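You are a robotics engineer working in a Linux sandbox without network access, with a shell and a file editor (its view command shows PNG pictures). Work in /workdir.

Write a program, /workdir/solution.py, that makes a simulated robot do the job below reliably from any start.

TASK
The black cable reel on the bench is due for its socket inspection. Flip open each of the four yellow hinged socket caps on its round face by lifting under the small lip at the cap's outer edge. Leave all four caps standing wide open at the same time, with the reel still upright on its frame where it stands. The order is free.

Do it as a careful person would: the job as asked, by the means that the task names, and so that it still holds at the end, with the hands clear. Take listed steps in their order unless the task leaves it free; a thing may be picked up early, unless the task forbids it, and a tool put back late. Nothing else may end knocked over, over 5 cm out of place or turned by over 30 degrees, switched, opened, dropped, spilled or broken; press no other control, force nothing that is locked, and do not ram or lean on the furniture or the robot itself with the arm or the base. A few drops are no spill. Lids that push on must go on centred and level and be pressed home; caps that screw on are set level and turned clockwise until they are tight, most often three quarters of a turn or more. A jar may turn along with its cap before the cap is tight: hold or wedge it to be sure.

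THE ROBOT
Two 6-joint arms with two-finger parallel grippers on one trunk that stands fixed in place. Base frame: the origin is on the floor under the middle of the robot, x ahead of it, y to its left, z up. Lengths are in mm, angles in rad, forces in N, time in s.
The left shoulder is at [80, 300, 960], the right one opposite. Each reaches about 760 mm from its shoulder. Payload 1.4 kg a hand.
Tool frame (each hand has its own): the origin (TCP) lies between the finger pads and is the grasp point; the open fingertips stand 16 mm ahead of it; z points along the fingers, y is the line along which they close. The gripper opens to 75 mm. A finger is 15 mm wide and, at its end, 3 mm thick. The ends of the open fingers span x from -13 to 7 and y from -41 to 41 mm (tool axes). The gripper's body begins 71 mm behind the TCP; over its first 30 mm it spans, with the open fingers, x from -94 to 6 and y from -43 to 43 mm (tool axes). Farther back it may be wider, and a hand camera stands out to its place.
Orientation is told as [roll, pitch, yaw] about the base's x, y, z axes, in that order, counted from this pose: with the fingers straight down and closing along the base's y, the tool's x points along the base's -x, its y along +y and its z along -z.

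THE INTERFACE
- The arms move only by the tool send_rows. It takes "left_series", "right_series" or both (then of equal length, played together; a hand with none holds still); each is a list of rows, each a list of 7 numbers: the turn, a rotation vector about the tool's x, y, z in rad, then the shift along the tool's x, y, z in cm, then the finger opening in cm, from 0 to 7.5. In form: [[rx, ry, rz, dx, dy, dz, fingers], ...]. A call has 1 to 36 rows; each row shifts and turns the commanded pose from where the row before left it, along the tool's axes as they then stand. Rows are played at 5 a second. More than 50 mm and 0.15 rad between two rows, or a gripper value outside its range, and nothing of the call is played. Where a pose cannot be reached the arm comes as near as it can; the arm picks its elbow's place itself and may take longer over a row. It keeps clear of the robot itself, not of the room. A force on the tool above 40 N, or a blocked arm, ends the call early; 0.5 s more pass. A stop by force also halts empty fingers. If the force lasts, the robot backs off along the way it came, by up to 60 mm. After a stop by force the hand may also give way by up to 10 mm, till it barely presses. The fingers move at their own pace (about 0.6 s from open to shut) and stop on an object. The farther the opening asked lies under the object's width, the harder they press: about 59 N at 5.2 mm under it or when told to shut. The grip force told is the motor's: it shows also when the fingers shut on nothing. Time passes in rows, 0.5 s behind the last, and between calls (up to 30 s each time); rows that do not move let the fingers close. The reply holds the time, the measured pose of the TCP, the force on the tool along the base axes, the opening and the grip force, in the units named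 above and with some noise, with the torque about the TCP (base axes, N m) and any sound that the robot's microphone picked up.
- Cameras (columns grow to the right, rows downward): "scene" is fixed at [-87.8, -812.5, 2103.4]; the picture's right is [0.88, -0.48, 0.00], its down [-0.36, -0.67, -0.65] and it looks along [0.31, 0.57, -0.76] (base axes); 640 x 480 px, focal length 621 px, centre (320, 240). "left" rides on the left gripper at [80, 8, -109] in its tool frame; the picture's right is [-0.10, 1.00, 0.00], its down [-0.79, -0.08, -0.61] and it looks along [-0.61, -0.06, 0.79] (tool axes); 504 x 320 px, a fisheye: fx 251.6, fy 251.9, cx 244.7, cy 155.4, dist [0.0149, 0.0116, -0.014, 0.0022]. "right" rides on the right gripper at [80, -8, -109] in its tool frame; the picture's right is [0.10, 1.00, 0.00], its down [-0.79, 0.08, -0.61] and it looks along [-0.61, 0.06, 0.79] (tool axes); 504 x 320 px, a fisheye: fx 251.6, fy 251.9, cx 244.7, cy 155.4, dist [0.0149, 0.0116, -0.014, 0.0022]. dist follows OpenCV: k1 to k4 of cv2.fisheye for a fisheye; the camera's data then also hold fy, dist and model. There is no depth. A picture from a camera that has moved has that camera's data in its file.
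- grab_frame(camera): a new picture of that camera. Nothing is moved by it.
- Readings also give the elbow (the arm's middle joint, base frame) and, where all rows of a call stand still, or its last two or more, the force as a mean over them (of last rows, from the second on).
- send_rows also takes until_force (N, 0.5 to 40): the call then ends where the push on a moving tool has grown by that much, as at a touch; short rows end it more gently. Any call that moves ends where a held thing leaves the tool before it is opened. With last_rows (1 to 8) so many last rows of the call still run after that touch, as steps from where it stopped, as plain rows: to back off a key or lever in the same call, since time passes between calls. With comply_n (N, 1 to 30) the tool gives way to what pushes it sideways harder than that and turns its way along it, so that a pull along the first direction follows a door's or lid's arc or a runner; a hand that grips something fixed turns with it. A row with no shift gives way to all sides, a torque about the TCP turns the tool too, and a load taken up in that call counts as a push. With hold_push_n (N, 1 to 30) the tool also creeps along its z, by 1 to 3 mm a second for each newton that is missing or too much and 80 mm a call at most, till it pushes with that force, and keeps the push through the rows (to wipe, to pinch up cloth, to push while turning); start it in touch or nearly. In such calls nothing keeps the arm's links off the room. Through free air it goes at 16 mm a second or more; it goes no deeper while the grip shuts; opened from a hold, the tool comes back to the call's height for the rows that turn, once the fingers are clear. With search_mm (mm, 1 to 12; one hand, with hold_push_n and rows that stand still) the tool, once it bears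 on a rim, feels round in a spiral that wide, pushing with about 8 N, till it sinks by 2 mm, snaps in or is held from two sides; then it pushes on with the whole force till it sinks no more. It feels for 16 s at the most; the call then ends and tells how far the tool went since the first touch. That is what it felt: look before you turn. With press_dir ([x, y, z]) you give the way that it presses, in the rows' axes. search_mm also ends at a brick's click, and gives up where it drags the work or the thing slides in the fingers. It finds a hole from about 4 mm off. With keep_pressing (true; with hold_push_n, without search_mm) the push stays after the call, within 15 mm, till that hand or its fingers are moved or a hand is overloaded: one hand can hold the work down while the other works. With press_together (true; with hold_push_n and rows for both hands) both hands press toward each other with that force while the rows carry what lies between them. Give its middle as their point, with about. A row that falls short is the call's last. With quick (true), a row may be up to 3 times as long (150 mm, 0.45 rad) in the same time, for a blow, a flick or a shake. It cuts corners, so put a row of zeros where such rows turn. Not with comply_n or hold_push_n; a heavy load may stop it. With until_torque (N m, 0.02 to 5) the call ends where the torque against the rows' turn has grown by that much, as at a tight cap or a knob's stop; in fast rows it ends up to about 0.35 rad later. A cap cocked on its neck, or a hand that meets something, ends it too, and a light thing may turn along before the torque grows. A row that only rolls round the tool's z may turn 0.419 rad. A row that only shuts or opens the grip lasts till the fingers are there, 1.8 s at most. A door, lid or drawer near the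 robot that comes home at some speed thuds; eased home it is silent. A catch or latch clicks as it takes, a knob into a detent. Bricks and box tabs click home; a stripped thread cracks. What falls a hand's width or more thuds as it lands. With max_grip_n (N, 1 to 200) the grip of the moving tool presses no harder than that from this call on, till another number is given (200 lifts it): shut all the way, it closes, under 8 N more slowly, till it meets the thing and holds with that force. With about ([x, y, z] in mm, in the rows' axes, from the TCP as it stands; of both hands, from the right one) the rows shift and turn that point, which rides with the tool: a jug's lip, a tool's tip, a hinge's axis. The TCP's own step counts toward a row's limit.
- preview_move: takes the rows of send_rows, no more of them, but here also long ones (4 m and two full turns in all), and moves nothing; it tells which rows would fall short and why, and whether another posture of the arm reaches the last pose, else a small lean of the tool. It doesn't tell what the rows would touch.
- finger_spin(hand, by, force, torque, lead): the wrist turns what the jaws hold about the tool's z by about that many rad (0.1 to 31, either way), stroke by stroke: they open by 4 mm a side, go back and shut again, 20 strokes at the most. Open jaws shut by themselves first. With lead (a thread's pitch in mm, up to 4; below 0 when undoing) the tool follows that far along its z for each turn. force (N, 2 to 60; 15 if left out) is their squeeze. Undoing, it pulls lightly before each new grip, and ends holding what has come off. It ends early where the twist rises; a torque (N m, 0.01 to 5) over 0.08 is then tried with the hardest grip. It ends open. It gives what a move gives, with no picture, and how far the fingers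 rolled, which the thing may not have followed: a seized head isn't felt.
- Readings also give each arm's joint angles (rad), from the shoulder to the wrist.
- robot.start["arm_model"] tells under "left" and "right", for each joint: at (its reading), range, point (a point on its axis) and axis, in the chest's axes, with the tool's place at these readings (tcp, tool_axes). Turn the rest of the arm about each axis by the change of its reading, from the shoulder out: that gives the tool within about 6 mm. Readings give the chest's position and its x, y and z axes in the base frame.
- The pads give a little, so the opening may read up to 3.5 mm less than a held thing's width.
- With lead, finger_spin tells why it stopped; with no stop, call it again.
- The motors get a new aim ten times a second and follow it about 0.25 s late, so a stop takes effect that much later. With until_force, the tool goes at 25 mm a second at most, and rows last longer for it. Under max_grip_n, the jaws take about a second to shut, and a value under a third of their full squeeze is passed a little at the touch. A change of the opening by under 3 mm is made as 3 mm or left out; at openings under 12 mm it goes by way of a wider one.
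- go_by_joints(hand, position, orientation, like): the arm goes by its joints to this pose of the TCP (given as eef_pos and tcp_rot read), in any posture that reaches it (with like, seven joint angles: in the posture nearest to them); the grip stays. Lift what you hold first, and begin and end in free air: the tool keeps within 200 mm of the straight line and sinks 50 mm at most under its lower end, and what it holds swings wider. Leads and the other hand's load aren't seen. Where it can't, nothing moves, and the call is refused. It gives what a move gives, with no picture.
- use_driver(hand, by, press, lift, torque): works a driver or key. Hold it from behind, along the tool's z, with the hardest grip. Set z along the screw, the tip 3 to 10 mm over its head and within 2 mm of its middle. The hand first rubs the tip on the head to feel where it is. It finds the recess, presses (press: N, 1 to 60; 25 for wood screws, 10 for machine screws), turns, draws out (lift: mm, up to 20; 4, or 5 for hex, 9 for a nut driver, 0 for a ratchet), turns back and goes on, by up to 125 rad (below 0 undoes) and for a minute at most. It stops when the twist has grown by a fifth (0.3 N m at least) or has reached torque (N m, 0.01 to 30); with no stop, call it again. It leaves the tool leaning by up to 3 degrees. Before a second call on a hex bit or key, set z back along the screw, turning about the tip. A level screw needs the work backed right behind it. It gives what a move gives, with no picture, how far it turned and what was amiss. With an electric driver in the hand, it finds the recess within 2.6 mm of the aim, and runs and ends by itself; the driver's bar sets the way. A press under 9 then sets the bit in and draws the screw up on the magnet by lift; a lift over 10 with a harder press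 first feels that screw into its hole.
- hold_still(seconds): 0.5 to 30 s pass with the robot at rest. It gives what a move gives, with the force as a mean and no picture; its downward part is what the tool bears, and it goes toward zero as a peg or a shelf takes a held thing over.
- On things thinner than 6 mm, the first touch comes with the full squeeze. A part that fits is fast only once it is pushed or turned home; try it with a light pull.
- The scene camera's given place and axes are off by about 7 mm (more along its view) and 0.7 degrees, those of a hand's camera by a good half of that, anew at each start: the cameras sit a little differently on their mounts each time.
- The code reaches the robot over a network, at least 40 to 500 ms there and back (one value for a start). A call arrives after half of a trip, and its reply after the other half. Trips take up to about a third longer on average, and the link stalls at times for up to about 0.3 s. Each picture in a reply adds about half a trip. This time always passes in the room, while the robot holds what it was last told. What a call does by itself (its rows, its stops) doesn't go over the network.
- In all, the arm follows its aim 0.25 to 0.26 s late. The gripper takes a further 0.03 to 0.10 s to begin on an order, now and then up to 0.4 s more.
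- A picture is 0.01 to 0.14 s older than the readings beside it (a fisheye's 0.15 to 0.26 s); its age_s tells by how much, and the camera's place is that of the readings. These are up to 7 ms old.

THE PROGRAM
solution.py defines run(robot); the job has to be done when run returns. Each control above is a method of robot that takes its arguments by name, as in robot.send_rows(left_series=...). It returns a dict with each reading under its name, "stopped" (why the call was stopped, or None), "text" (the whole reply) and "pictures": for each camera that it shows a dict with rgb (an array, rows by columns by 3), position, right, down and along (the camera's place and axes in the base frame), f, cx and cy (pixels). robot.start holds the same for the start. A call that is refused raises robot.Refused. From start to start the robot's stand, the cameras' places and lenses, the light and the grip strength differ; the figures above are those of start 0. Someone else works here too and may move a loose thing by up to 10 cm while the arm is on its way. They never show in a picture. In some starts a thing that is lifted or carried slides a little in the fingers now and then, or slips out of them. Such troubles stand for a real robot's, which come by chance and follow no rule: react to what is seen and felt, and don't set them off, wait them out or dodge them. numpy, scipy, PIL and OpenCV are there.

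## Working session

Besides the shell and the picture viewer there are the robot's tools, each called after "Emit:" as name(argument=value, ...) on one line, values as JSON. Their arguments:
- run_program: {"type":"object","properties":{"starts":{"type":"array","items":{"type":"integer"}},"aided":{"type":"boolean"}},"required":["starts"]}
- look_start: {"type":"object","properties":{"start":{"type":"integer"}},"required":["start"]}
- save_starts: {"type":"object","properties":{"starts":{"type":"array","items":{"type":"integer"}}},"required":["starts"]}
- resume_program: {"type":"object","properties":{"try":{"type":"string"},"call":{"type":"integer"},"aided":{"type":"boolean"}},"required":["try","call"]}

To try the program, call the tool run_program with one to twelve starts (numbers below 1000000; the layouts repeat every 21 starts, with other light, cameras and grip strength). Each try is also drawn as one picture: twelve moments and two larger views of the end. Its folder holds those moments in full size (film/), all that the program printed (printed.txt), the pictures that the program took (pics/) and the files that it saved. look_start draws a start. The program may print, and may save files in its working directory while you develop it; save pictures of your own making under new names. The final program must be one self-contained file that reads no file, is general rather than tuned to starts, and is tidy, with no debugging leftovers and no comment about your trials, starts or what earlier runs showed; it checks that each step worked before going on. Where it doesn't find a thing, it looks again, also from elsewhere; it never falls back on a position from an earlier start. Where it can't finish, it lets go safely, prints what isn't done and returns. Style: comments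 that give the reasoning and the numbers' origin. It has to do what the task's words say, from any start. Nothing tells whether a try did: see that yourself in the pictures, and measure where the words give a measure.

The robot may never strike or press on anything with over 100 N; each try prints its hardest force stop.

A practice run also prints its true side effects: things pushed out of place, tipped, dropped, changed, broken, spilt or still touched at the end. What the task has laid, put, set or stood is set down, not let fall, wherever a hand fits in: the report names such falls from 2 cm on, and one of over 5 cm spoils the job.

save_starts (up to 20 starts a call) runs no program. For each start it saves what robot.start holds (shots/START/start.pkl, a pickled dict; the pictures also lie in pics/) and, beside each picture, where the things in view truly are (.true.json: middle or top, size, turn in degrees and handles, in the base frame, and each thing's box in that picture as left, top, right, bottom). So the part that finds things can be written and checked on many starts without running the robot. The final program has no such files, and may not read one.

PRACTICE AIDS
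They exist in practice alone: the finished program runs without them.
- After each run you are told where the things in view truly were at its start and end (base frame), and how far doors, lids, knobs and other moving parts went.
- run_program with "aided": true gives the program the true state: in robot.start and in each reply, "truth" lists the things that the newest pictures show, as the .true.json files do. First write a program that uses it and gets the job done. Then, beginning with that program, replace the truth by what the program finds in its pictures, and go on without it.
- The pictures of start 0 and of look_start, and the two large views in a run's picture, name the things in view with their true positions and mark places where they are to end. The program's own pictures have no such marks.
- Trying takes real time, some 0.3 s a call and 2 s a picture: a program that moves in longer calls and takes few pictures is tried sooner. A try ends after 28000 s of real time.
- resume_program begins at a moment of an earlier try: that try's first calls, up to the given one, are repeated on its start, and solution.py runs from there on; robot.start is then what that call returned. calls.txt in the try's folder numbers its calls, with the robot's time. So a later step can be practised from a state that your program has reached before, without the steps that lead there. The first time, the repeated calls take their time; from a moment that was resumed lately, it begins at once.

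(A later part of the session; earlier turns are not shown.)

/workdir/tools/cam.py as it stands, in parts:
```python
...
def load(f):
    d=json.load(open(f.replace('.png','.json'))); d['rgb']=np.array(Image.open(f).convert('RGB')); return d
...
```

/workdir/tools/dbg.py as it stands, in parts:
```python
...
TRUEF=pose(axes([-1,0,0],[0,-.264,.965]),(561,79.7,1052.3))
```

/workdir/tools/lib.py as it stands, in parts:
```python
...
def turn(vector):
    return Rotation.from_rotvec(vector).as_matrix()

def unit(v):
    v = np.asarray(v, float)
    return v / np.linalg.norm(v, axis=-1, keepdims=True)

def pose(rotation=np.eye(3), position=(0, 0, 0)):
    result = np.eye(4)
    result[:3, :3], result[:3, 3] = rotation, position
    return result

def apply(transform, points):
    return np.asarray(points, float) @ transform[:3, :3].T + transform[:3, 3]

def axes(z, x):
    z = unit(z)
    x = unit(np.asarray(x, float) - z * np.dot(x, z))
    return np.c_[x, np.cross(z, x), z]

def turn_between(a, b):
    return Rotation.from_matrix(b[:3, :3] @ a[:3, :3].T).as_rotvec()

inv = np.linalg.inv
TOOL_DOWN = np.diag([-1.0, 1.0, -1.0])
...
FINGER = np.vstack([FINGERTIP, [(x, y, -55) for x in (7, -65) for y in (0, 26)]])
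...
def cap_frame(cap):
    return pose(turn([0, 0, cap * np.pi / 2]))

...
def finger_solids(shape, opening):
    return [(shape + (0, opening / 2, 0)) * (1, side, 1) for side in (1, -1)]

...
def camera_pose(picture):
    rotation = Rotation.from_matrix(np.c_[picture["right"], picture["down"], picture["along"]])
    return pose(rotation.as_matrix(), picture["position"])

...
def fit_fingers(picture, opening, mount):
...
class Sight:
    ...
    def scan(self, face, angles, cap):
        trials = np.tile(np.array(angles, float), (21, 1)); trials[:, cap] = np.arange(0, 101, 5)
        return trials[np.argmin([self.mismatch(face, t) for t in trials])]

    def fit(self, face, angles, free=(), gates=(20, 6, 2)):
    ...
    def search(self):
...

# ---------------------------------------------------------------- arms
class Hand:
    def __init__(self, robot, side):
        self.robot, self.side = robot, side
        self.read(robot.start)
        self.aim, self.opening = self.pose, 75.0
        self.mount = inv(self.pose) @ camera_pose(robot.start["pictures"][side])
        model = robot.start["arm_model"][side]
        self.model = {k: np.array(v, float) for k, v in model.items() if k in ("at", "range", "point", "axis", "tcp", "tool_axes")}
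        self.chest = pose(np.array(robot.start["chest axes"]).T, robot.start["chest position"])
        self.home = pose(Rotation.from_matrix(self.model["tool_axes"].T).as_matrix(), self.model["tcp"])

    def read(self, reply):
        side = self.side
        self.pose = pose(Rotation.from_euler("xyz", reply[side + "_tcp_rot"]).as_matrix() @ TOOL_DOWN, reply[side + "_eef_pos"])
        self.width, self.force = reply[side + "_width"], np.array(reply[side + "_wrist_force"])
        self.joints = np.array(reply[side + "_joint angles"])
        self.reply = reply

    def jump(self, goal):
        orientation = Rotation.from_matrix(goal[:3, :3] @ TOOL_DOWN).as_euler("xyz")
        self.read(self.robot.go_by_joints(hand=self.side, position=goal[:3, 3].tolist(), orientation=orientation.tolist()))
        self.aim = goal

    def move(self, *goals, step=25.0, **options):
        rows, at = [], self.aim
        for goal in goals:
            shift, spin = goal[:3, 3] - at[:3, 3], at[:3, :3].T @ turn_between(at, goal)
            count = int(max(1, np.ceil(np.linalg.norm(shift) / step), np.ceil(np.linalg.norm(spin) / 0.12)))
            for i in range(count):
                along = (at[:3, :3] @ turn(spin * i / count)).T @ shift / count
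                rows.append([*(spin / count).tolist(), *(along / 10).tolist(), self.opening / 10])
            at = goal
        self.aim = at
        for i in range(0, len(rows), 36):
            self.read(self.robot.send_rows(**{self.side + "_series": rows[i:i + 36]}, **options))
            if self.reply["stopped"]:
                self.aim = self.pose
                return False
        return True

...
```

View /workdir/view/a.png

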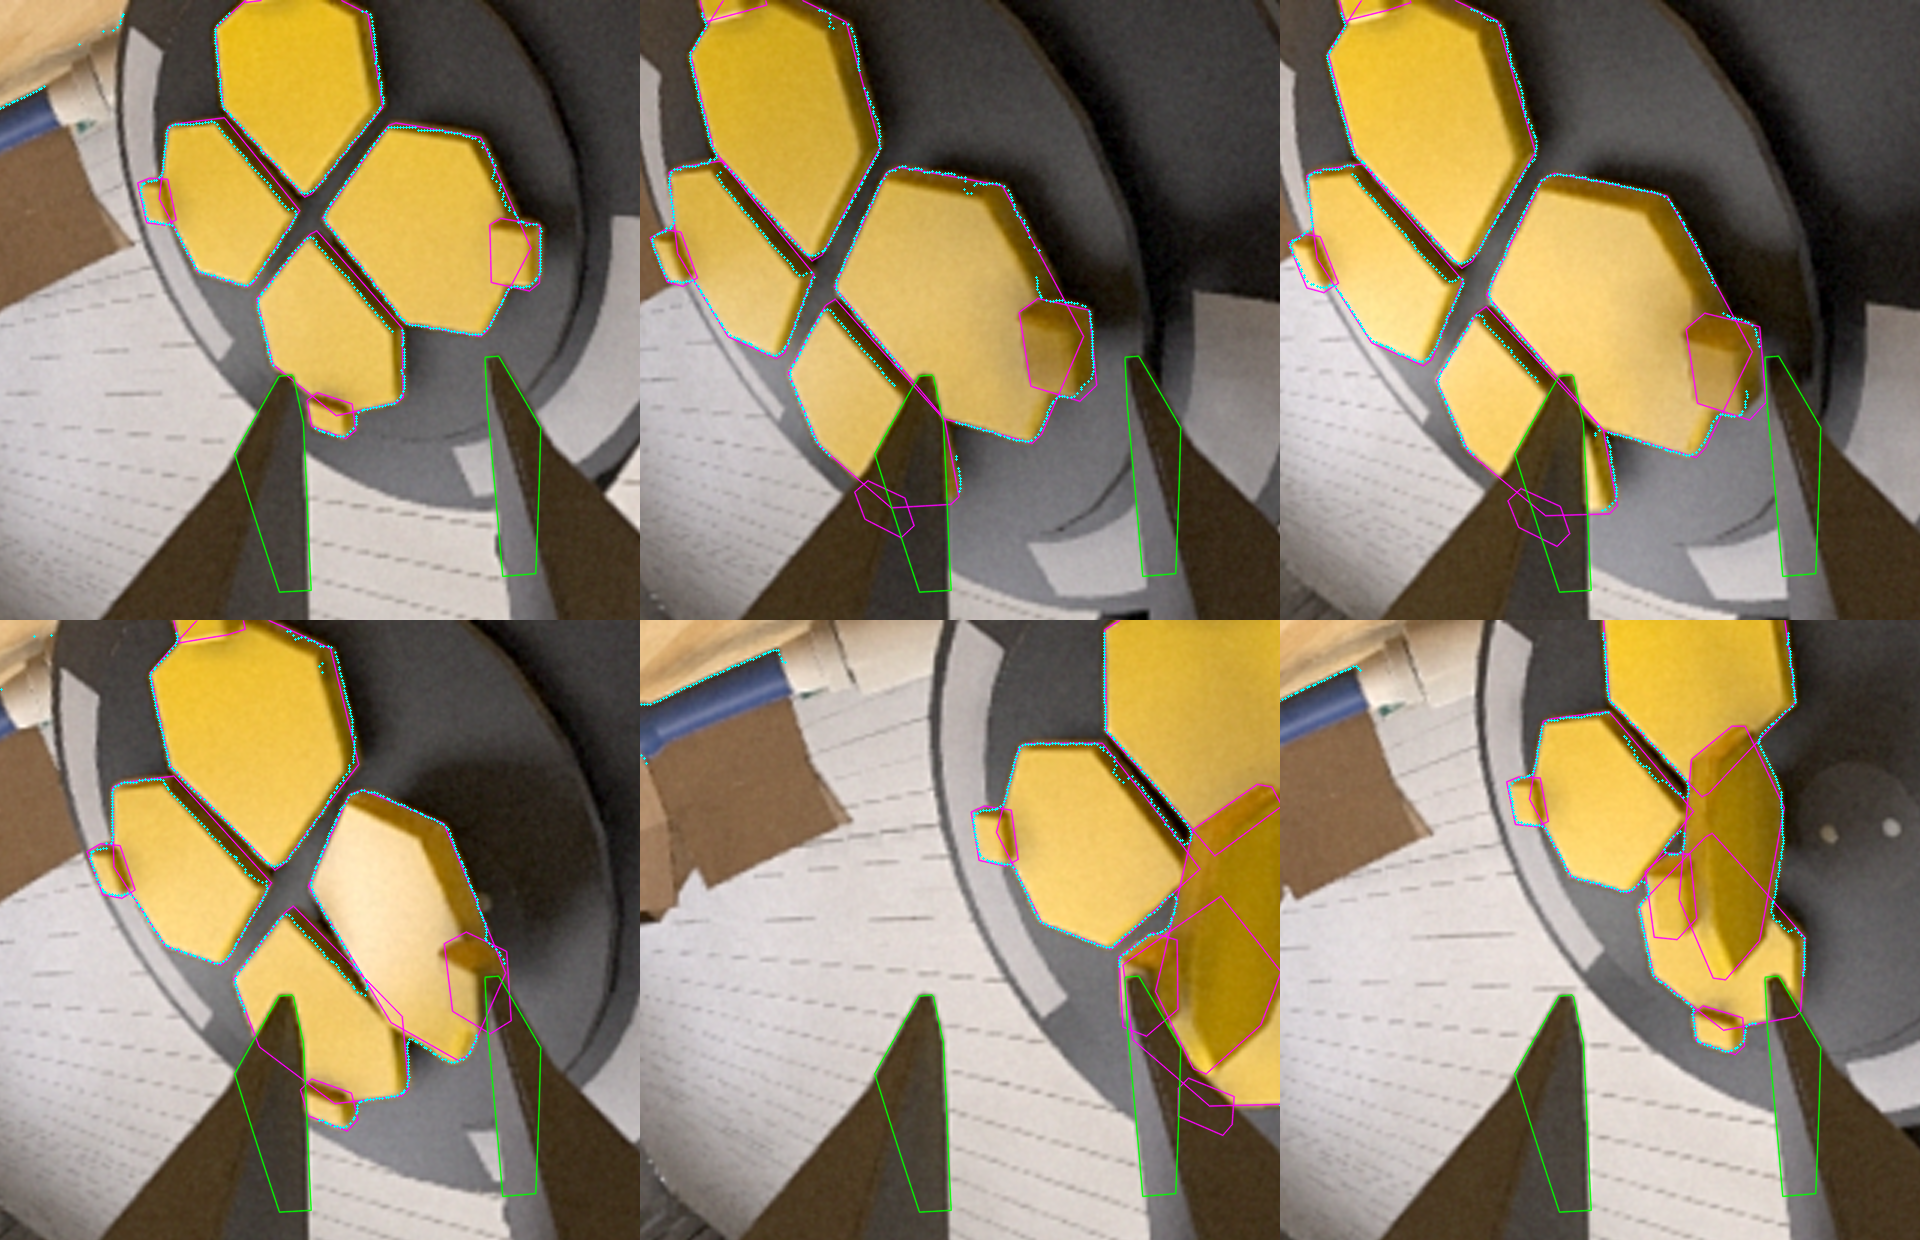

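```bash
cd /workdir && python3 - <<'E'
s=open('tools/lib.py').read()
a=s.index('# ---------------------------------------------------------------- arms')
s=s[:a]+'''# ---------------------------------------------------------------- arms
class Trouble(Exception):
    pass

JOINT_LAG = np.array([3, 9, 8, 4, 4, 4]) / 1000

class Chain:
    def __init__(self, start, side):
        model = start["arm_model"][side]
        chest = pose(np.array(start["chest axes"]).T, start["chest position"])
        limits = np.array(model["range"], float)
        self.used = limits[:, 1] > limits[:, 0]
        self.low, self.high = limits[self.used].T
        self.zero = np.array(model["at"], float)[self.used]
        self.points = apply(chest, model["point"])[self.used]
        self.axes = unit(np.array(model["axis"])[self.used] @ chest[:3, :3].T)
        self.tool = chest @ pose(Rotation.from_matrix(np.array(model["tool_axes"]).T).as_matrix(), model["tcp"])

    def forward(self, joints):
        so_far, points, directions = np.eye(4), [], []
        for point, axis, rotation in zip(self.points, self.axes, turn(self.axes * (joints - self.zero)[:, None])):
            points.append(apply(so_far, point))
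            directions.append(so_far[:3, :3] @ axis)
            so_far = so_far @ pose(rotation, point - rotation @ point)
        tool = so_far @ self.tool
        return tool, np.vstack([np.cross(directions, tool[:3, 3] - points).T / 200, np.transpose(directions)])

    def inverse(self, goal, joints):
        for _ in range(30):
            tool, jacobian = self.forward(joints)
            error = np.r_[(goal[:3, 3] - tool[:3, 3]) / 200, turn_between(tool, goal)]
            if np.linalg.norm(error) < 2e-4:
                return joints
            step = np.linalg.solve(jacobian.T @ jacobian + 1e-3 * np.eye(6), jacobian.T @ error)
            joints = np.clip(joints + step * min(1, 0.4 / np.abs(step).max()), self.low, self.high)
        return None

    def room(self, joints):
        return -1.0 if joints is None else np.minimum(joints - self.low, self.high - joints).min()

def between(start, goal, step):
    shift, spin = goal[:3, 3] - start[:3, 3], turn_between(start, goal)
    count = int(max(1, np.ceil(np.linalg.norm(shift) / step), np.ceil(np.linalg.norm(spin) / 0.1)))
    return [pose(turn(spin * share) @ start[:3, :3], start[:3, 3] + shift * share) for share in np.arange(1, count + 1) / count]

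class Hand:
    def __init__(self, robot, side):
        self.robot, self.side = robot, side
        self.chain = Chain(robot.start, side)
        self.read(robot.start)
        self.aim, self.opening = self.pose, 75.0
        self.mount = inv(self.pose) @ camera_pose(robot.start["pictures"][side])

    def read(self, reply):
        side = self.side
        self.pose = pose(Rotation.from_euler("xyz", reply[side + "_tcp_rot"]).as_matrix() @ TOOL_DOWN, reply[side + "_eef_pos"])
        self.width, self.force = reply[side + "_width"], np.array(reply[side + "_wrist_force"])
        self.joints = np.array(reply[side + "_joint angles"])[self.chain.used]
        self.reply = reply

    def jump(self, goal):
        orientation = Rotation.from_matrix(goal[:3, :3] @ TOOL_DOWN).as_euler("xyz")
        self.read(self.robot.go_by_joints(hand=self.side, position=goal[:3, 3].tolist(), orientation=orientation.tolist()))
        self.aim = goal

    def send(self, aims, **options):
        rows = []
        for goal in aims:
            for aim in between(self.aim, goal, 45):
                row = inv(self.aim) @ aim
                rows.append([*Rotation.from_matrix(row[:3, :3]).as_rotvec().tolist(), *(row[:3, 3] / 10).tolist(), self.opening / 10])
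                self.aim = aim
        for i in range(0, len(rows), 36):
            self.read(self.robot.send_rows(**{self.side + "_series": rows[i:i + 36]}, **options))
            if self.reply["stopped"]:
                self.aim = self.pose
                return False
        return True

    def move(self, *goals, step=25.0, **options):
        path = [self.pose]
        for goal in goals:
            path += between(path[-1], goal, step)
        aims, last = [], self.chain.inverse(self.pose, self.joints)
        first = last
        for place in path[1:]:
            joints = None if last is None else self.chain.inverse(place, last)
            if joints is None:
                raise Trouble("a pose is out of reach")
            way = joints - last
            aimed = joints + JOINT_LAG * np.clip(way / 0.001, -1, 1)
            aims.append(self.chain.forward(aimed)[0])
            last = joints
        ok = self.send(aims, **options)
        self.note = (first, joints, way, aimed, self.chain.inverse(self.pose, self.joints))
        return ok

    def picture(self):
        self.grabbed = self.robot.grab_frame(camera=self.side)
        return self.grabbed["pictures"][self.side]

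    def look(self):
        return Sight(self.picture(), self.pose @ self.mount, finger_solids(FINGER, self.width), inv(self.mount))
'''
open('tools/lib.py','w').write(s)
E
cat > tools/reach3.py <<'E'
from dbg import *
import pickle,itertools
st=pickle.load(open('shots/0/start.pkl','rb'))
def grip(al,th,psi,sign):
    al,th,psi=np.radians([al,th,psi]); z=np.array([-np.sin(th),0,-np.cos(th)]); x=np.array([0,sign,0.])
    return turn([0,0,al])@axes(z*np.cos(psi)+x*np.sin(psi),x)
def body(w,side):
    s=1 if side=='left' else -1
    P=[np.vstack(finger_solids(FINGER[-4:],w)),[(x,y,z) for x in (-94,6) for y in (-43,43) for z in (-71,-101)],[(x,s*8+y,z) for x,z in ((103,-115),(90,-98),(85,-137)) for y in (-18,18)]]
    return [np.array(p,float) for p in P]
for side in ('left',):
  C=Chain(st,side)
  for fx in (560,660):
    F=TRUEF.copy(); F[0,3]=fx; K=F@cap_frame(2); 
    tl=np.sign(K[1,1])  # +t toward left?
    for w in (45,):
     for al in (0,15,25,35,45):
      for psi in (0,15,30):
        out=[]
        for th in (15,20,25,30,35,40):
            R=grip(al*tl,th,psi,-tl); tip=np.array([0 if psi==0 else -4,np.sign(R[0,1])*w/2,16])
            G=K@pose(R,np.array([77,tl*(8 if al else 0),-2])-R@tip)
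            q=C.inverse(G,np.array([0,.5,1.5,0,1.57,0])); 
            G2=K@pose(R,np.array([60,0,25])-R@tip); q2=C.inverse(G2,np.array([0,.5,1.5,0,1.57,0]))
            B=[apply(G,b) for b in body(w,side)]; wr=apply(G,[-44,0,-240])[2]-35-900
            out.append(f'{th}:[{min(C.room(q),C.room(q2)):5.2f} b{min(B[0][:,2].min(),B[1][:,2].min())-900:3.0f} c{B[2][:,2].min()-900:3.0f} w{wr:3.0f} f{fx-max(B[0][:,0].max(),B[1][:,0].max()):3.0f}]')
        print(fx,w,al,psi,' '.join(out))
E
python3 tools/reach3.py
```

```text
560 45 0 0 15:[-1.00 b 28 c 14 w 12 f 60] 20:[-1.00 b 19 c  2 w -9 f 56] 25:[-1.00 b 11 c-10 w-30 f 51] 30:[-1.00 b  3 c-21 w-50 f 46] 35:[-1.00 b -4 c-32 w-69 f 41] 40:[-1.00 b-11 c-42 w-87 f 36]
560 45 0 15 15:[ 0.07 b 36 c 18 w 33 f 42] 20:[-1.00 b 27 c  6 w 13 f 39] 25:[-1.00 b 18 c -7 w -6 f 35] 30:[-1.00 b 11 c-20 w-25 f 31] 35:[-1.00 b  3 c-31 w-43 f 26] 40:[-1.00 b -3 c-43 w-60 f 22]
560 45 0 30 15:[ 0.28 b 44 c 26 w 57 f 21] 20:[ 0.14 b 38 c 13 w 40 f 18] 25:[ 0.01 b 30 c -0 w 23 f 15] 30:[-1.00 b 23 c-13 w  7 f 12] 35:[-1.00 b 16 c-24 w -8 f  8] 40:[-1.00 b 10 c-35 w-22 f  5]
560 45 15 0 15:[-1.00 b 34 c -4 w 29 f 60] 20:[-1.00 b 26 c-13 w 10 f 56] 25:[-1.00 b 18 c-22 w -8 f 51] 30:[-1.00 b 11 c-31 w-26 f 46] 35:[-1.00 b  5 c-41 w-44 f 41] 40:[-1.00 b -1 c-50 w-60 f 36]
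560 45 15 15 15:[ 0.28 b 46 c  8 w 64 f 42] 20:[ 0.14 b 40 c -3 w 46 f 39] 25:[ 0.01 b 32 c-14 w 29 f 35] 30:[-1.00 b 25 c-24 w 13 f 31] 35:[-1.00 b 19 c-34 w -3 f 26] 40:[-1.00 b 13 c-43 w-19 f 22]
560 45 15 30 15:[ 0.61 b 57 c 26 w101 f 21] 20:[ 0.49 b 52 c 14 w 86 f 18] 25:[ 0.36 b 48 c  3 w 71 f 15] 30:[ 0.24 b 44 c -8 w 57 f 12] 35:[ 0.12 b 38 c-19 w 43 f  8] 40:[ 0.00 b 33 c-29 w 30 f  5]
560 45 25 0 15:[ 0.06 b 38 c-15 w 40 f 60] 20:[-1.00 b 31 c-23 w 23 f 56] 25:[-1.00 b 24 c-31 w  7 f 51] 30:[-1.00 b 18 c-39 w -9 f 46] 35:[-1.00 b 12 c-46 w-24 f 41] 40:[-1.00 b  7 c-53 w-39 f 36]
560 45 25 15 15:[ 0.43 b 52 c  2 w 83 f 42] 20:[ 0.30 b 48 c -8 w 67 f 39] 25:[ 0.18 b 42 c-17 w 52 f 35] 30:[ 0.06 b 36 c-26 w 37 f 31] 35:[-1.00 b 30 c-34 w 23 f 26] 40:[-1.00 b 25 c-42 w 10 f 22]
560 45 25 30 15:[ 0.82 b 65 c 27 w127 f 21] 20:[ 0.71 b 61 c 17 w114 f 18] 25:[ 0.61 b 57 c  6 w101 f 15] 30:[ 0.50 b 54 c -3 w 88 f 12] 35:[ 0.40 b 51 c-13 w 76 f  8] 40:[ 0.29 b 48 c-21 w 65 f  5]
560 45 35 0 15:[ 0.14 b 44 c-23 w 51 f 60] 20:[ 0.03 b 38 c-30 w 37 f 56] 25:[-1.00 b 32 c-36 w 23 f 51] 30:[-1.00 b 27 c-43 w 10 f 46] 35:[-1.00 b 22 c-49 w -3 f 41] 40:[-1.00 b 17 c-55 w-15 f 36]
560 45 35 15 15:[ 0.57 b 58 c -1 w101 f 42] 20:[ 0.46 b 55 c -9 w 88 f 39] 25:[ 0.36 b 52 c-17 w 75 f 35] 30:[ 0.26 b 48 c-24 w 63 f 31] 35:[ 0.16 b 43 c-32 w 51 f 26] 40:[ 0.07 b 39 c-38 w 40 f 22]
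560 45 35 30 15:[ 0.90 b 73 c 29 w151 f 21] 20:[ 0.87 b 70 c 21 w140 f 18] 25:[ 0.84 b 67 c 12 w129 f 15] 30:[ 0.76 b 64 c  4 w118 f 12] 35:[ 0.68 b 62 c -4 w108 f  8] 40:[ 0.60 b 60 c-11 w 98 f  5]
560 45 45 0 15:[ 0.23 b 50 c-28 w 61 f 60] 20:[ 0.14 b 46 c-33 w 50 f 56] 25:[ 0.05 b 41 c-38 w 40 f 51] 30:[-1.00 b 37 c-43 w 30 f 46] 35:[-1.00 b 33 c-48 w 20 f 41] 40:[-1.00 b 30 c-52 w 10 f 36]
560 45 45 15 15:[ 0.70 b 65 c -2 w117 f 42] 20:[ 0.62 b 63 c -8 w107 f 39] 25:[ 0.54 b 60 c-14 w 97 f 35] 30:[ 0.46 b 58 c-20 w 87 f 31] 35:[ 0.39 b 56 c-25 w 78 f 26] 40:[ 0.32 b 53 c-31 w 69 f 22]
560 45 45 30 15:[ 0.98 b 82 c 33 w171 f 21] 20:[ 0.95 b 79 c 27 w163 f 18] 25:[ 0.93 b 77 c 20 w154 f 15] 30:[ 0.91 b 75 c 14 w146 f 12] 35:[ 0.90 b 73 c  8 w138 f  8] 40:[ 0.89 b 72 c  2 w131 f  5]
660 45 0 0 15:[ 0.14 b 28 c 14 w 12 f 60] 20:[ 0.00 b 19 c  2 w -9 f 56] 25:[-1.00 b 11 c-10 w-30 f 51] 30:[-1.00 b  3 c-21 w-50 f 46] 35:[-1.00 b -4 c-32 w-69 f 41] 40:[-1.00 b-11 c-42 w-87 f 36]
660 45 0 15 15:[ 0.30 b 36 c 18 w 33 f 42] 20:[ 0.16 b 27 c  6 w 13 f 39] 25:[ 0.04 b 18 c -7 w -6 f 35] 30:[-1.00 b 11 c-20 w-25 f 31] 35:[-1.00 b  3 c-31 w-43 f 26] 40:[-1.00 b -3 c-43 w-60 f 22]
660 45 0 30 15:[ 0.50 b 44 c 26 w 57 f 21] 20:[ 0.37 b 38 c 13 w 40 f 18] 25:[ 0.25 b 30 c -0 w 23 f 15] 30:[ 0.13 b 23 c-13 w  7 f 12] 35:[ 0.02 b 16 c-24 w -8 f  8] 40:[-1.00 b 10 c-35 w-22 f  5]
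660 45 15 0 15:[ 0.22 b 34 c -4 w 29 f 60] 20:[ 0.09 b 26 c-13 w 10 f 56] 25:[-1.00 b 18 c-22 w -8 f 51] 30:[-1.00 b 11 c-31 w-26 f 46] 35:[-1.00 b  5 c-41 w-44 f 41] 40:[-1.00 b -1 c-50 w-60 f 36]
660 45 15 15 15:[ 0.48 b 46 c  8 w 64 f 42] 20:[ 0.36 b 40 c -3 w 46 f 39] 25:[ 0.24 b 32 c-14 w 29 f 35] 30:[ 0.12 b 25 c-24 w 13 f 31] 35:[ 0.02 b 19 c-34 w -3 f 26] 40:[-1.00 b 13 c-43 w-19 f 22]
660 45 15 30 15:[ 0.80 b 57 c 26 w101 f 21] 20:[ 0.68 b 52 c 14 w 86 f 18] 25:[ 0.57 b 48 c  3 w 71 f 15] 30:[ 0.45 b 44 c -8 w 57 f 12] 35:[ 0.35 b 38 c-19 w 43 f  8] 40:[ 0.24 b 33 c-29 w 30 f  5]
660 45 25 0 15:[ 0.28 b 38 c-15 w 40 f 60] 20:[ 0.16 b 31 c-23 w 23 f 56] 25:[ 0.06 b 24 c-31 w  7 f 51] 30:[-1.00 b 18 c-39 w -9 f 46] 35:[-1.00 b 12 c-46 w-24 f 41] 40:[-1.00 b  7 c-53 w-39 f 36]
660 45 25 15 15:[ 0.61 b 52 c  2 w 83 f 42] 20:[ 0.50 b 48 c -8 w 67 f 39] 25:[ 0.39 b 42 c-17 w 52 f 35] 30:[ 0.28 b 36 c-26 w 37 f 31] 35:[ 0.18 b 30 c-34 w 23 f 26] 40:[ 0.09 b 25 c-42 w 10 f 22]
660 45 25 30 15:[ 0.99 b 65 c 27 w127 f 21] 20:[ 0.89 b 61 c 17 w114 f 18] 25:[ 0.79 b 57 c  6 w101 f 15] 30:[ 0.69 b 54 c -3 w 88 f 12] 35:[ 0.60 b 51 c-13 w 76 f  8] 40:[ 0.51 b 48 c-21 w 65 f  5]
660 45 35 0 15:[ 0.35 b 44 c-23 w 51 f 60] 20:[ 0.25 b 38 c-30 w 37 f 56] 25:[ 0.16 b 32 c-36 w 23 f 51] 30:[ 0.07 b 27 c-43 w 10 f 46] 35:[-1.00 b 22 c-49 w -3 f 41] 40:[-1.00 b 17 c-55 w-15 f 36]
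660 45 35 15 15:[ 0.74 b 58 c -1 w101 f 42] 20:[ 0.64 b 55 c -9 w 88 f 39] 25:[ 0.55 b 52 c-17 w 75 f 35] 30:[ 0.46 b 48 c-24 w 63 f 31] 35:[ 0.38 b 43 c-32 w 51 f 26] 40:[ 0.29 b 39 c-38 w 40 f 22]
660 45 35 30 15:[ 1.18 b 73 c 29 w151 f 21] 20:[ 1.09 b 70 c 21 w140 f 18] 25:[ 1.01 b 67 c 12 w129 f 15] 30:[ 0.94 b 64 c  4 w118 f 12] 35:[ 0.87 b 62 c -4 w108 f  8] 40:[ 0.80 b 60 c-11 w 98 f  5]
660 45 45 0 15:[ 0.43 b 50 c-28 w 61 f 60] 20:[ 0.35 b 46 c-33 w 50 f 56] 25:[ 0.27 b 41 c-38 w 40 f 51] 30:[ 0.20 b 37 c-43 w 30 f 46] 35:[ 0.13 b 33 c-48 w 20 f 41] 40:[ 0.07 b 30 c-52 w 10 f 36]
660 45 45 15 15:[ 0.86 b 65 c -2 w117 f 42] 20:[ 0.79 b 63 c -8 w107 f 39] 25:[ 0.72 b 60 c-14 w 97 f 35] 30:[ 0.65 b 58 c-20 w 87 f 31] 35:[ 0.58 b 56 c-25 w 78 f 26] 40:[ 0.52 b 53 c-31 w 69 f 22]
660 45 45 30 15:[ 1.31 b 82 c 33 w171 f 21] 20:[ 1.22 b 79 c 27 w163 f 18] 25:[ 1.13 b 77 c 20 w154 f 15] 30:[ 1.04 b 75 c 14 w146 f 12] 35:[ 0.95 b 73 c  8 w138 f  8] 40:[ 0.85 b 72 c  2 w131 f  5]
```

```bash
cd /workdir && cat > tools/xh.py <<'E'

# ---------------------------------------------------------------- experiment helpers
import pickle
np.set_printoptions(precision=1,suppress=True,linewidth=200)
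LOG=open('log.txt','w'); NOTES=[]
def log(*a): print(*a,file=LOG,flush=True)
def truth(reply):
    d={t['name']:t for t in reply.get('truth',[])}
    return [d.get(f'cable reel {k} socket flap',{}).get('now') for k in ('first','fourth','third','second')]+[d.get('cable reel drum',{}).get('now')]+[d.get('cable reel',{}).get('centre')]
def prepare(h):
    sg=1 if h.side=='left' else -1
    up=h.aim.copy(); up[0,3]-=15; up[2,3]=1030; h.send(between(h.aim,up,25))
    h.jump(pose(axes([1,0,-.5],[0,0,-1]),(340,sg*280,1120)))
    h.move(pose(axes([1,0,-.2],[0,0,-1]),(340,sg*280,1120)))
    m,x,q,n=fit_fingers(h.picture(),h.width,h.mount); log(h.side,'fingers',x,q,n); h.mount=m
def park(h):
    sg=1 if h.side=='left' else -1
    h.move(pose(axes([1,0,-.6],[0,0,-1]),(340,sg*280,1120)),step=40)
def survey(h):
    sg=1 if h.side=='left' else -1
    h.move(pose(axes([1,-sg*.2,-.6],[0,0,-1]),(380,80+sg*120,1130)),step=40)
    F,a,q,n=h.look().search(); log('search',F[:3,3],F[:3,0],q,n); return F
class Pry:
    def __init__(s,h,F,angles,k,th,psi,w):
        s.h,s.F,s.k,s.angles=h,F,k,angles; sign=-np.sign((F@cap_frame(k))[2,1]); s.th=th=np.radians(th); psi=np.radians(psi)
        z=np.array([-np.sin(th),0,-np.cos(th)]); x=np.array([0,sign,0.]); s.R=axes(z*np.cos(psi)+x*np.sin(psi),x)
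        s.tip=np.array([0.5 if abs(psi)<.1 else (-4 if psi>0 else 4),np.sign(s.R[0,1])*w/2,16]); h.opening=w
    def goal(s,u,z,t=0): return s.F@cap_frame(s.k)@pose(s.R,np.array([u,t,z])-s.R@s.tip)
    def at(s,P=None): return apply(inv(s.F@cap_frame(s.k))@(s.h.pose if P is None else P),s.tip)
    def look(s,tag='',free=False):
        before=s.at(); S=s.h.look(); a=S.scan(s.F,s.angles,s.k) if free else s.angles
        s.F,a,q,n=S.fit(s.F,a,[s.k] if free else []); s.angles[:]=a
        log(f'{tag:8s} LOOK tip',s.at(),'was',before,'rot',np.degrees(turn_between(s.goal(0,0),s.h.pose)),f'q {q:.3f} {n}',s.angles,truth(s.h.grabbed))
    def show(s,tag='',goal=None):
        C=(s.F@cap_frame(s.k))[:3,:3]
        log(f'{tag:8s} goal',goal,'tip',s.at(),'aim',s.at(s.h.aim),'F',C.T@s.h.force,s.h.reply['stopped'] or '',[l for l in s.h.reply['text'].split('\n') if 'sound' in l or 'reach' in l or 'click' in l] or '')
    def go(s,*pts,tag='',**k):
        r=s.h.move(*[s.goal(*p) for p in pts],**k); NOTES.append((s.h.side,tag,s.h.note)); s.show(tag,np.array(pts[-1],float)); return r
    def up(s,u,z,h): return u+h*np.tan(s.th),z+h
def arc(phi,r,z=0): p=np.radians(phi); return 20+r*np.cos(p)-z*np.sin(p), r*np.sin(p)+z*np.cos(p)
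E
cat > tools/e5.py <<'E'
def cap(h,F,angles,k,th,psi,w):
    log('=== cap',k,h.side,th,psi,w); p=Pry(h,F,angles,k,th,psi,w)
    p.go((110,80),tag='free',step=40); p.look()
    p.go(p.up(83,0,30),tag='free'); p.look()
    p.go(p.up(83,0,10),tag='free',step=10); p.look()
    p.go(p.up(83,0,10),tag='free',step=10); p.look()
    p.go((82.5,-1),tag='land',step=5); p.look()
    p.go((81,-2.5),tag='land2',step=5); p.look()
    p.go((70,-2),tag='in',step=4); p.look(free=True)
    for phi in (5,15,30,50,75,98):
        p.go(arc(phi,44),tag=f'arc{phi}',step=6); p.look(free=True)
    p.go((45,48),tag='back',step=10); p.go((100,85),tag='free'); p.look(free=True)
    return p.F
def run(robot):
    L=Hand(robot,'left'); R=Hand(robot,'right'); prepare(L); prepare(R); F=survey(L); angles=np.zeros(4)
    try:
        F=cap(L,F,angles,2,20,30,75)
        F=cap(L,F,angles,0,30,10,50)
        F=cap(L,F,angles,1,45,0,45); park(L)
        F=cap(R,F,angles,3,45,5,45); park(R)
    finally: pickle.dump(NOTES,open('notes.pkl','wb'))
E
cat tools/lib.py tools/xh.py tools/e5.py > solution.py
```

```text
(no output)
```

Emit:
run_program(starts=[0], aided=true)

```text
start 0: the program crashed; ended at 10 s after 10 calls; force stops 0; side effects: none; picture: runs/007_start0/film.png
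truly, at the start (base frame, mm): cable reel first socket flap middle [560.0, 68.0, 1096.0], turned to 0.1 degrees (shut 0.0, open 95.0); cable reel second socket flap middle [560.0, 36.0, 1041.0], turned to -0.0 degrees (shut 0.0, open 95.0); cable reel third socket flap middle [560.0, 91.0, 1009.0], turned to -0.0 degrees (shut 0.0, open 95.0); cable reel fourth socket flap middle [560.0, 123.0, 1064.0], turned to 0.0 degrees (shut 0.0, open 95.0); staple gun lever middle [288.0, -629.0, 914.0], turned to -0.0 degrees (shut 0.0, open 22.0); staple gun middle [359.0, -649.0, 914.0], turned -90.0 degrees; moulded foam insert middle [540.0, 535.0, 1006.0], turned -93.0 degrees; black-taped carton middle [545.0, 535.0, 980.0], turned -93.0 degrees; staple gun magazine slider middle [403.0, -753.0, 914.0], slid to 0.0 (shut 0.0, open 90.0); tall carton long front flap middle [344.0, 304.0, 653.0], turned to 96.0 degrees (shut 0.0, open 190.0); cable reel drum middle [637.0, 80.0, 1052.0], turned to 0.2 degrees (shut 0.0, open 360.0); black-taped carton long back flap middle [646.0, 530.0, 1079.0], turned to 42.0 degrees (shut 0.0, open 190.0); cable reel middle [643.0, 80.0, 1058.0], turned -90.0 degrees
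truly, at the end (base frame, mm): cable reel first socket flap middle [560.0, 68.0, 1096.0], turned to 0.1 degrees (shut 0.0, open 95.0); cable reel second socket flap middle [560.0, 36.0, 1041.0], turned to -0.0 degrees (shut 0.0, open 95.0); cable reel third socket flap middle [560.0, 91.0, 1009.0], turned to -0.0 degrees (shut 0.0, open 95.0); cable reel fourth socket flap middle [560.0, 123.0, 1064.0], turned to 0.0 degrees (shut 0.0, open 95.0); cable reel drum middle [637.0, 80.0, 1052.0], turned to 0.2 degrees (shut 0.0, open 360.0); cable reel middle [643.0, 80.0, 1058.0], turned -90.0 degrees; moulded foam insert middle [540.0, 535.0, 1006.0], turned -93.0 degrees; stretch film dispenser middle [719.0, -287.0, 936.0], turned -52.0 degrees; staple gun middle [359.0, -649.0, 914.0], turned -90.0 degrees; black-taped carton middle [545.0, 535.0, 980.0], turned -93.0 degrees; black-taped carton long back flap middle [646.0, 530.0, 1079.0], turned to 42.0 degrees (shut 0.0, open 190.0)
truly, parts that move: cable reel first socket flap turns from 0 (shut) to 95 (open) degrees: 0.1 at the start, 0.1 to 0.1 on the way, 0.1 at the end; cable reel second socket flap turns from 0 (shut) to 95 (open) degrees: -0 at the start, -0 to -0 on the way, -0 at the end; cable reel third socket flap turns from 0 (shut) to 95 (open) degrees: -0 at the start, -0 to -0 on the way, -0 at the end; cable reel fourth socket flap turns from 0 (shut) to 95 (open) degrees: 0 at the start, 0 to 0 on the way, 0 at the end; staple gun lever turns from 0 (shut) to 22 (open) degrees: -0 at the start, -0 to -0 on the way, -0 at the end; staple gun magazine slider slides from 0 (shut) to 90 (open) mm: 0 at the start, 0 to 0 on the way, 0 at the end; tall carton long front flap turns from 0 (shut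) to 190 (open) degrees: 96 at the start, 96 to 96 on the way, 96 at the end; cable reel drum turns from 0 (shut) to 360 (open) degrees: 0.2 at the start, 0.2 to 0.2 on the way, 0.2 at the end
Traceback (most recent call last):
  File "solution.py", line 365, in run
    F=cap(L,F,angles,2,20,30,75)
  File "solution.py", line 351, in cap
    p.go((110,80),tag='free',step=40); p.look()
    ~~~~^^^^^^^^^^^^^^^^^^^^^^^^^^^^^
  File "solution.py", line 346, in go
    r=s.h.move(*[s.goal(*p) for p in pts],**k); NOTES.append((s.h.side,tag,s.h.note)); s.show(tag,np.array(pts[-1],float)); return r
  File "solution.py", line 294, in move
    raise Trouble("a pose is out of reach")
<run_path>.Trouble: a pose is out of reach
```

```bash
cd /workdir && cat runs/007_start0/log.txt; cat > tools/reach4.py <<'E'
from dbg import *
import pickle,itertools
st=pickle.load(open('shots/0/start.pkl','rb'))
def grip(al,th,psi,sign):
    al,th,psi=np.radians([al,th,psi]); z=np.array([-np.sin(th),0,-np.cos(th)]); x=np.array([0,sign,0.])
    return turn([0,0,al])@axes(z*np.cos(psi)+x*np.sin(psi),x)
C=Chain(st,'left')
for fx in (560,610):
    F=TRUEF.copy(); F[0,3]=fx; K=F@cap_frame(2); tl=np.sign(K[1,1]); w=75
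    for al,th,psi in ((0,15,30),(0,20,30),(0,20,35),(0,20,40),(10,20,30),(10,25,30),(15,25,35),(10,25,40)):
        out=[]
        for u,z in ((80,60),(85,30),(80,-2),(60,25),(40,40),(14,44),(50,60),(60,90)):
            R=grip(al*tl,th,psi,-tl); tip=np.array([-4,np.sign(R[0,1])*w/2,16]); G=K@pose(R,np.array([u,0,z])-R@tip)
            q=C.inverse(G,np.array([0,.5,1.5,0,1.57,0])); out.append(f'{C.room(q):5.2f}')
            if z==-2: cam=apply(G,[(x,8+y,z) for x,z in ((103,-115),(90,-98),(85,-137)) for y in (-18,18)])[:,2].min()-900; qq=q
        print(fx,al,th,psi,' '.join(out),round(cam),qq)
E
python3 tools/reach4.py
```

```text
left fingers [2.3 1.6 8.7 0.5] 0.9541284403669725 109
right fingers [-2.3 -0.7  0.8  0.5] 0.9532710280373832 107
search [ 562.8   72.6 1042.1] [ 0.  -0.3  1. ] 0.013366750208855471 487
=== cap 2 left 20 30 75
560 0 15 30  0.22  0.24  0.32  0.36  0.43  0.54  0.37  0.29 37 [ 0.2  0.4  2.2 -1.2  1.2  1.2]
560 0 20 30  0.06  0.09  0.17  0.21  0.28  0.39  0.20  0.12 23 [ 0.2  0.5  2.3 -1.4  1.2  1.2]
560 0 20 35  0.15  0.18  0.26  0.29  0.36  0.47  0.29  0.21 27 [ 0.2  0.5  2.2 -1.3  1.1  1.2]
560 0 20 40  0.24  0.27  0.35  0.38  0.44  0.55  0.38  0.30 30 [ 0.1  0.5  2.2 -1.2  1.   1.2]
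560 10 20 30  0.31  0.33  0.40  0.44  0.52  0.63  0.45  0.39 22 [ 0.2  0.4  2.2 -1.1  1.2  1. ]
560 10 25 30  0.16  0.18  0.26  0.30  0.37  0.49  0.31  0.23 9 [ 0.2  0.5  2.2 -1.3  1.1  1. ]
560 15 25 35  0.43  0.44  0.51  0.56  0.63  0.74  0.57  0.51 16 [ 0.2  0.4  2.2 -1.   1.   0.9]
560 10 25 40  0.41  0.43  0.51  0.54  0.61  0.72  0.55  0.48 21 [ 0.2  0.4  2.1 -1.   0.9  1. ]
610 0 15 30  0.30  0.33  0.42  0.44  0.49  0.59  0.42  0.34 37 [ 0.2  0.6  2.  -1.1  1.2  1.2]
610 0 20 30  0.15  0.19  0.28  0.30  0.35  0.44  0.27  0.18 23 [ 0.2  0.6  2.  -1.3  1.2  1.2]
610 0 20 35  0.23  0.28  0.36  0.38  0.43  0.52  0.35  0.27 27 [ 0.2  0.6  2.  -1.2  1.   1.2]
610 0 20 40  0.32  0.37  0.45  0.46  0.51  0.60  0.44  0.36 30 [ 0.1  0.6  1.9 -1.1  0.9  1.2]
610 10 20 30  0.38  0.41  0.49  0.51  0.57  0.67  0.50  0.43 22 [ 0.2  0.6  2.  -1.   1.1  1. ]
610 10 25 30  0.24  0.28  0.37  0.38  0.43  0.53  0.36  0.28 9 [ 0.2  0.6  2.  -1.2  1.1  1. ]
610 15 25 35  0.49  0.53  0.61  0.63  0.68  0.77  0.62  0.54 16 [ 0.2  0.5  1.9 -0.9  1.   0.9]
610 10 25 40  0.49  0.52  0.60  0.62  0.67  0.76  0.60  0.53 21 [ 0.1  0.6  1.9 -0.9  0.9  1. ]
```

```bash
cd /workdir && sed -i 's/p.go((110,80),tag=.free.,step=40)/p.go((80,65),tag="free",step=40)/; s/p.go(p.up(83,0,30),tag/p.go(p.up(80,0,30),tag/; s/p.go((100,85),tag/p.go((60,85),tag/; s/angles,2,20,30,75/angles,2,20,35,75/' tools/e5.py && cat tools/lib.py tools/xh.py tools/e5.py > solution.py
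```

```text
(no output)
```

Emit:
run_program(starts=[0], aided=true)

```text
start 0: the program ran to its end; ended at 124 s after 128 calls; force stops 0; side effects: none; picture: runs/008_start0/film.png
truly, at the start (base frame, mm): cable reel first socket flap middle [560.0, 68.0, 1096.0], turned to 0.1 degrees (shut 0.0, open 95.0); cable reel second socket flap middle [560.0, 36.0, 1041.0], turned to -0.0 degrees (shut 0.0, open 95.0); cable reel third socket flap middle [560.0, 91.0, 1009.0], turned to -0.0 degrees (shut 0.0, open 95.0); cable reel fourth socket flap middle [560.0, 123.0, 1064.0], turned to 0.0 degrees (shut 0.0, open 95.0); staple gun lever middle [288.0, -629.0, 914.0], turned to -0.0 degrees (shut 0.0, open 22.0); staple gun middle [359.0, -649.0, 914.0], turned -90.0 degrees; moulded foam insert middle [540.0, 535.0, 1006.0], turned -93.0 degrees; black-taped carton middle [545.0, 535.0, 980.0], turned -93.0 degrees; staple gun magazine slider middle [403.0, -753.0, 914.0], slid to 0.0 (shut 0.0, open 90.0); tall carton long front flap middle [344.0, 304.0, 653.0], turned to 96.0 degrees (shut 0.0, open 190.0); cable reel drum middle [637.0, 80.0, 1052.0], turned to 0.2 degrees (shut 0.0, open 360.0); black-taped carton long back flap middle [646.0, 530.0, 1079.0], turned to 42.0 degrees (shut 0.0, open 190.0); cable reel middle [643.0, 80.0, 1058.0], turned -90.0 degrees
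truly, at the end (base frame, mm): cable reel first socket flap middle [537.0, 76.0, 1069.0], turned to 95.0 degrees (shut 0.0, open 95.0); cable reel second socket flap middle [537.0, 63.0, 1048.0], turned to 95.0 degrees (shut 0.0, open 95.0); cable reel third socket flap middle [537.0, 84.0, 1035.0], turned to 92.8 degrees (shut 0.0, open 95.0); cable reel fourth socket flap middle [537.0, 96.0, 1057.0], turned to 95.0 degrees (shut 0.0, open 95.0); moulded foam insert middle [540.0, 535.0, 1006.0], turned -93.0 degrees; cable reel drum middle [638.0, 80.0, 1052.0], turned to -1.0 degrees (shut 0.0, open 360.0); black-taped carton middle [545.0, 535.0, 980.0], turned -93.0 degrees; black-taped carton long back flap middle [646.0, 530.0, 1079.0], turned to 42.0 degrees (shut 0.0, open 190.0); cable reel middle [643.0, 80.0, 1058.0], turned -90.0 degrees; staple gun lever middle [288.0, -629.0, 914.0], turned to -0.0 degrees (shut 0.0, open 22.0); stretch film dispenser middle [719.0, -287.0, 936.0], turned -52.0 degrees; staple gun middle [359.0, -649.0, 914.0], turned -90.0 degrees
truly, parts that move: cable reel first socket flap turns from 0 (shut) to 95 (open) degrees: 0.1 at the start, 0 to 95 on the way, 95 at the end; cable reel second socket flap turns from 0 (shut) to 95 (open) degrees: -0 at the start, -0 to 95 on the way, 95 at the end; cable reel third socket flap turns from 0 (shut) to 95 (open) degrees: -0 at the start, -0 to 95 on the way, 92.8 at the end; cable reel fourth socket flap turns from 0 (shut) to 95 (open) degrees: 0 at the start, 0 to 95 on the way, 95 at the end; staple gun lever turns from 0 (shut) to 22 (open) degrees: -0 at the start, -0 to -0 on the way, -0 at the end; staple gun magazine slider slides from 0 (shut) to 90 (open) mm: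 0 at the start, 0 to 0 on the way, 0 at the end; tall carton long front flap turns from 0 (shut) to 190 (open) degrees: 96 at the start, 96 to 96 on the way, 96 at the end; cable reel drum turns from 0 (shut) to 360 (open) degrees: 0.2 at the start, -1.8 to 0.2 on the way, -1 at the end
```

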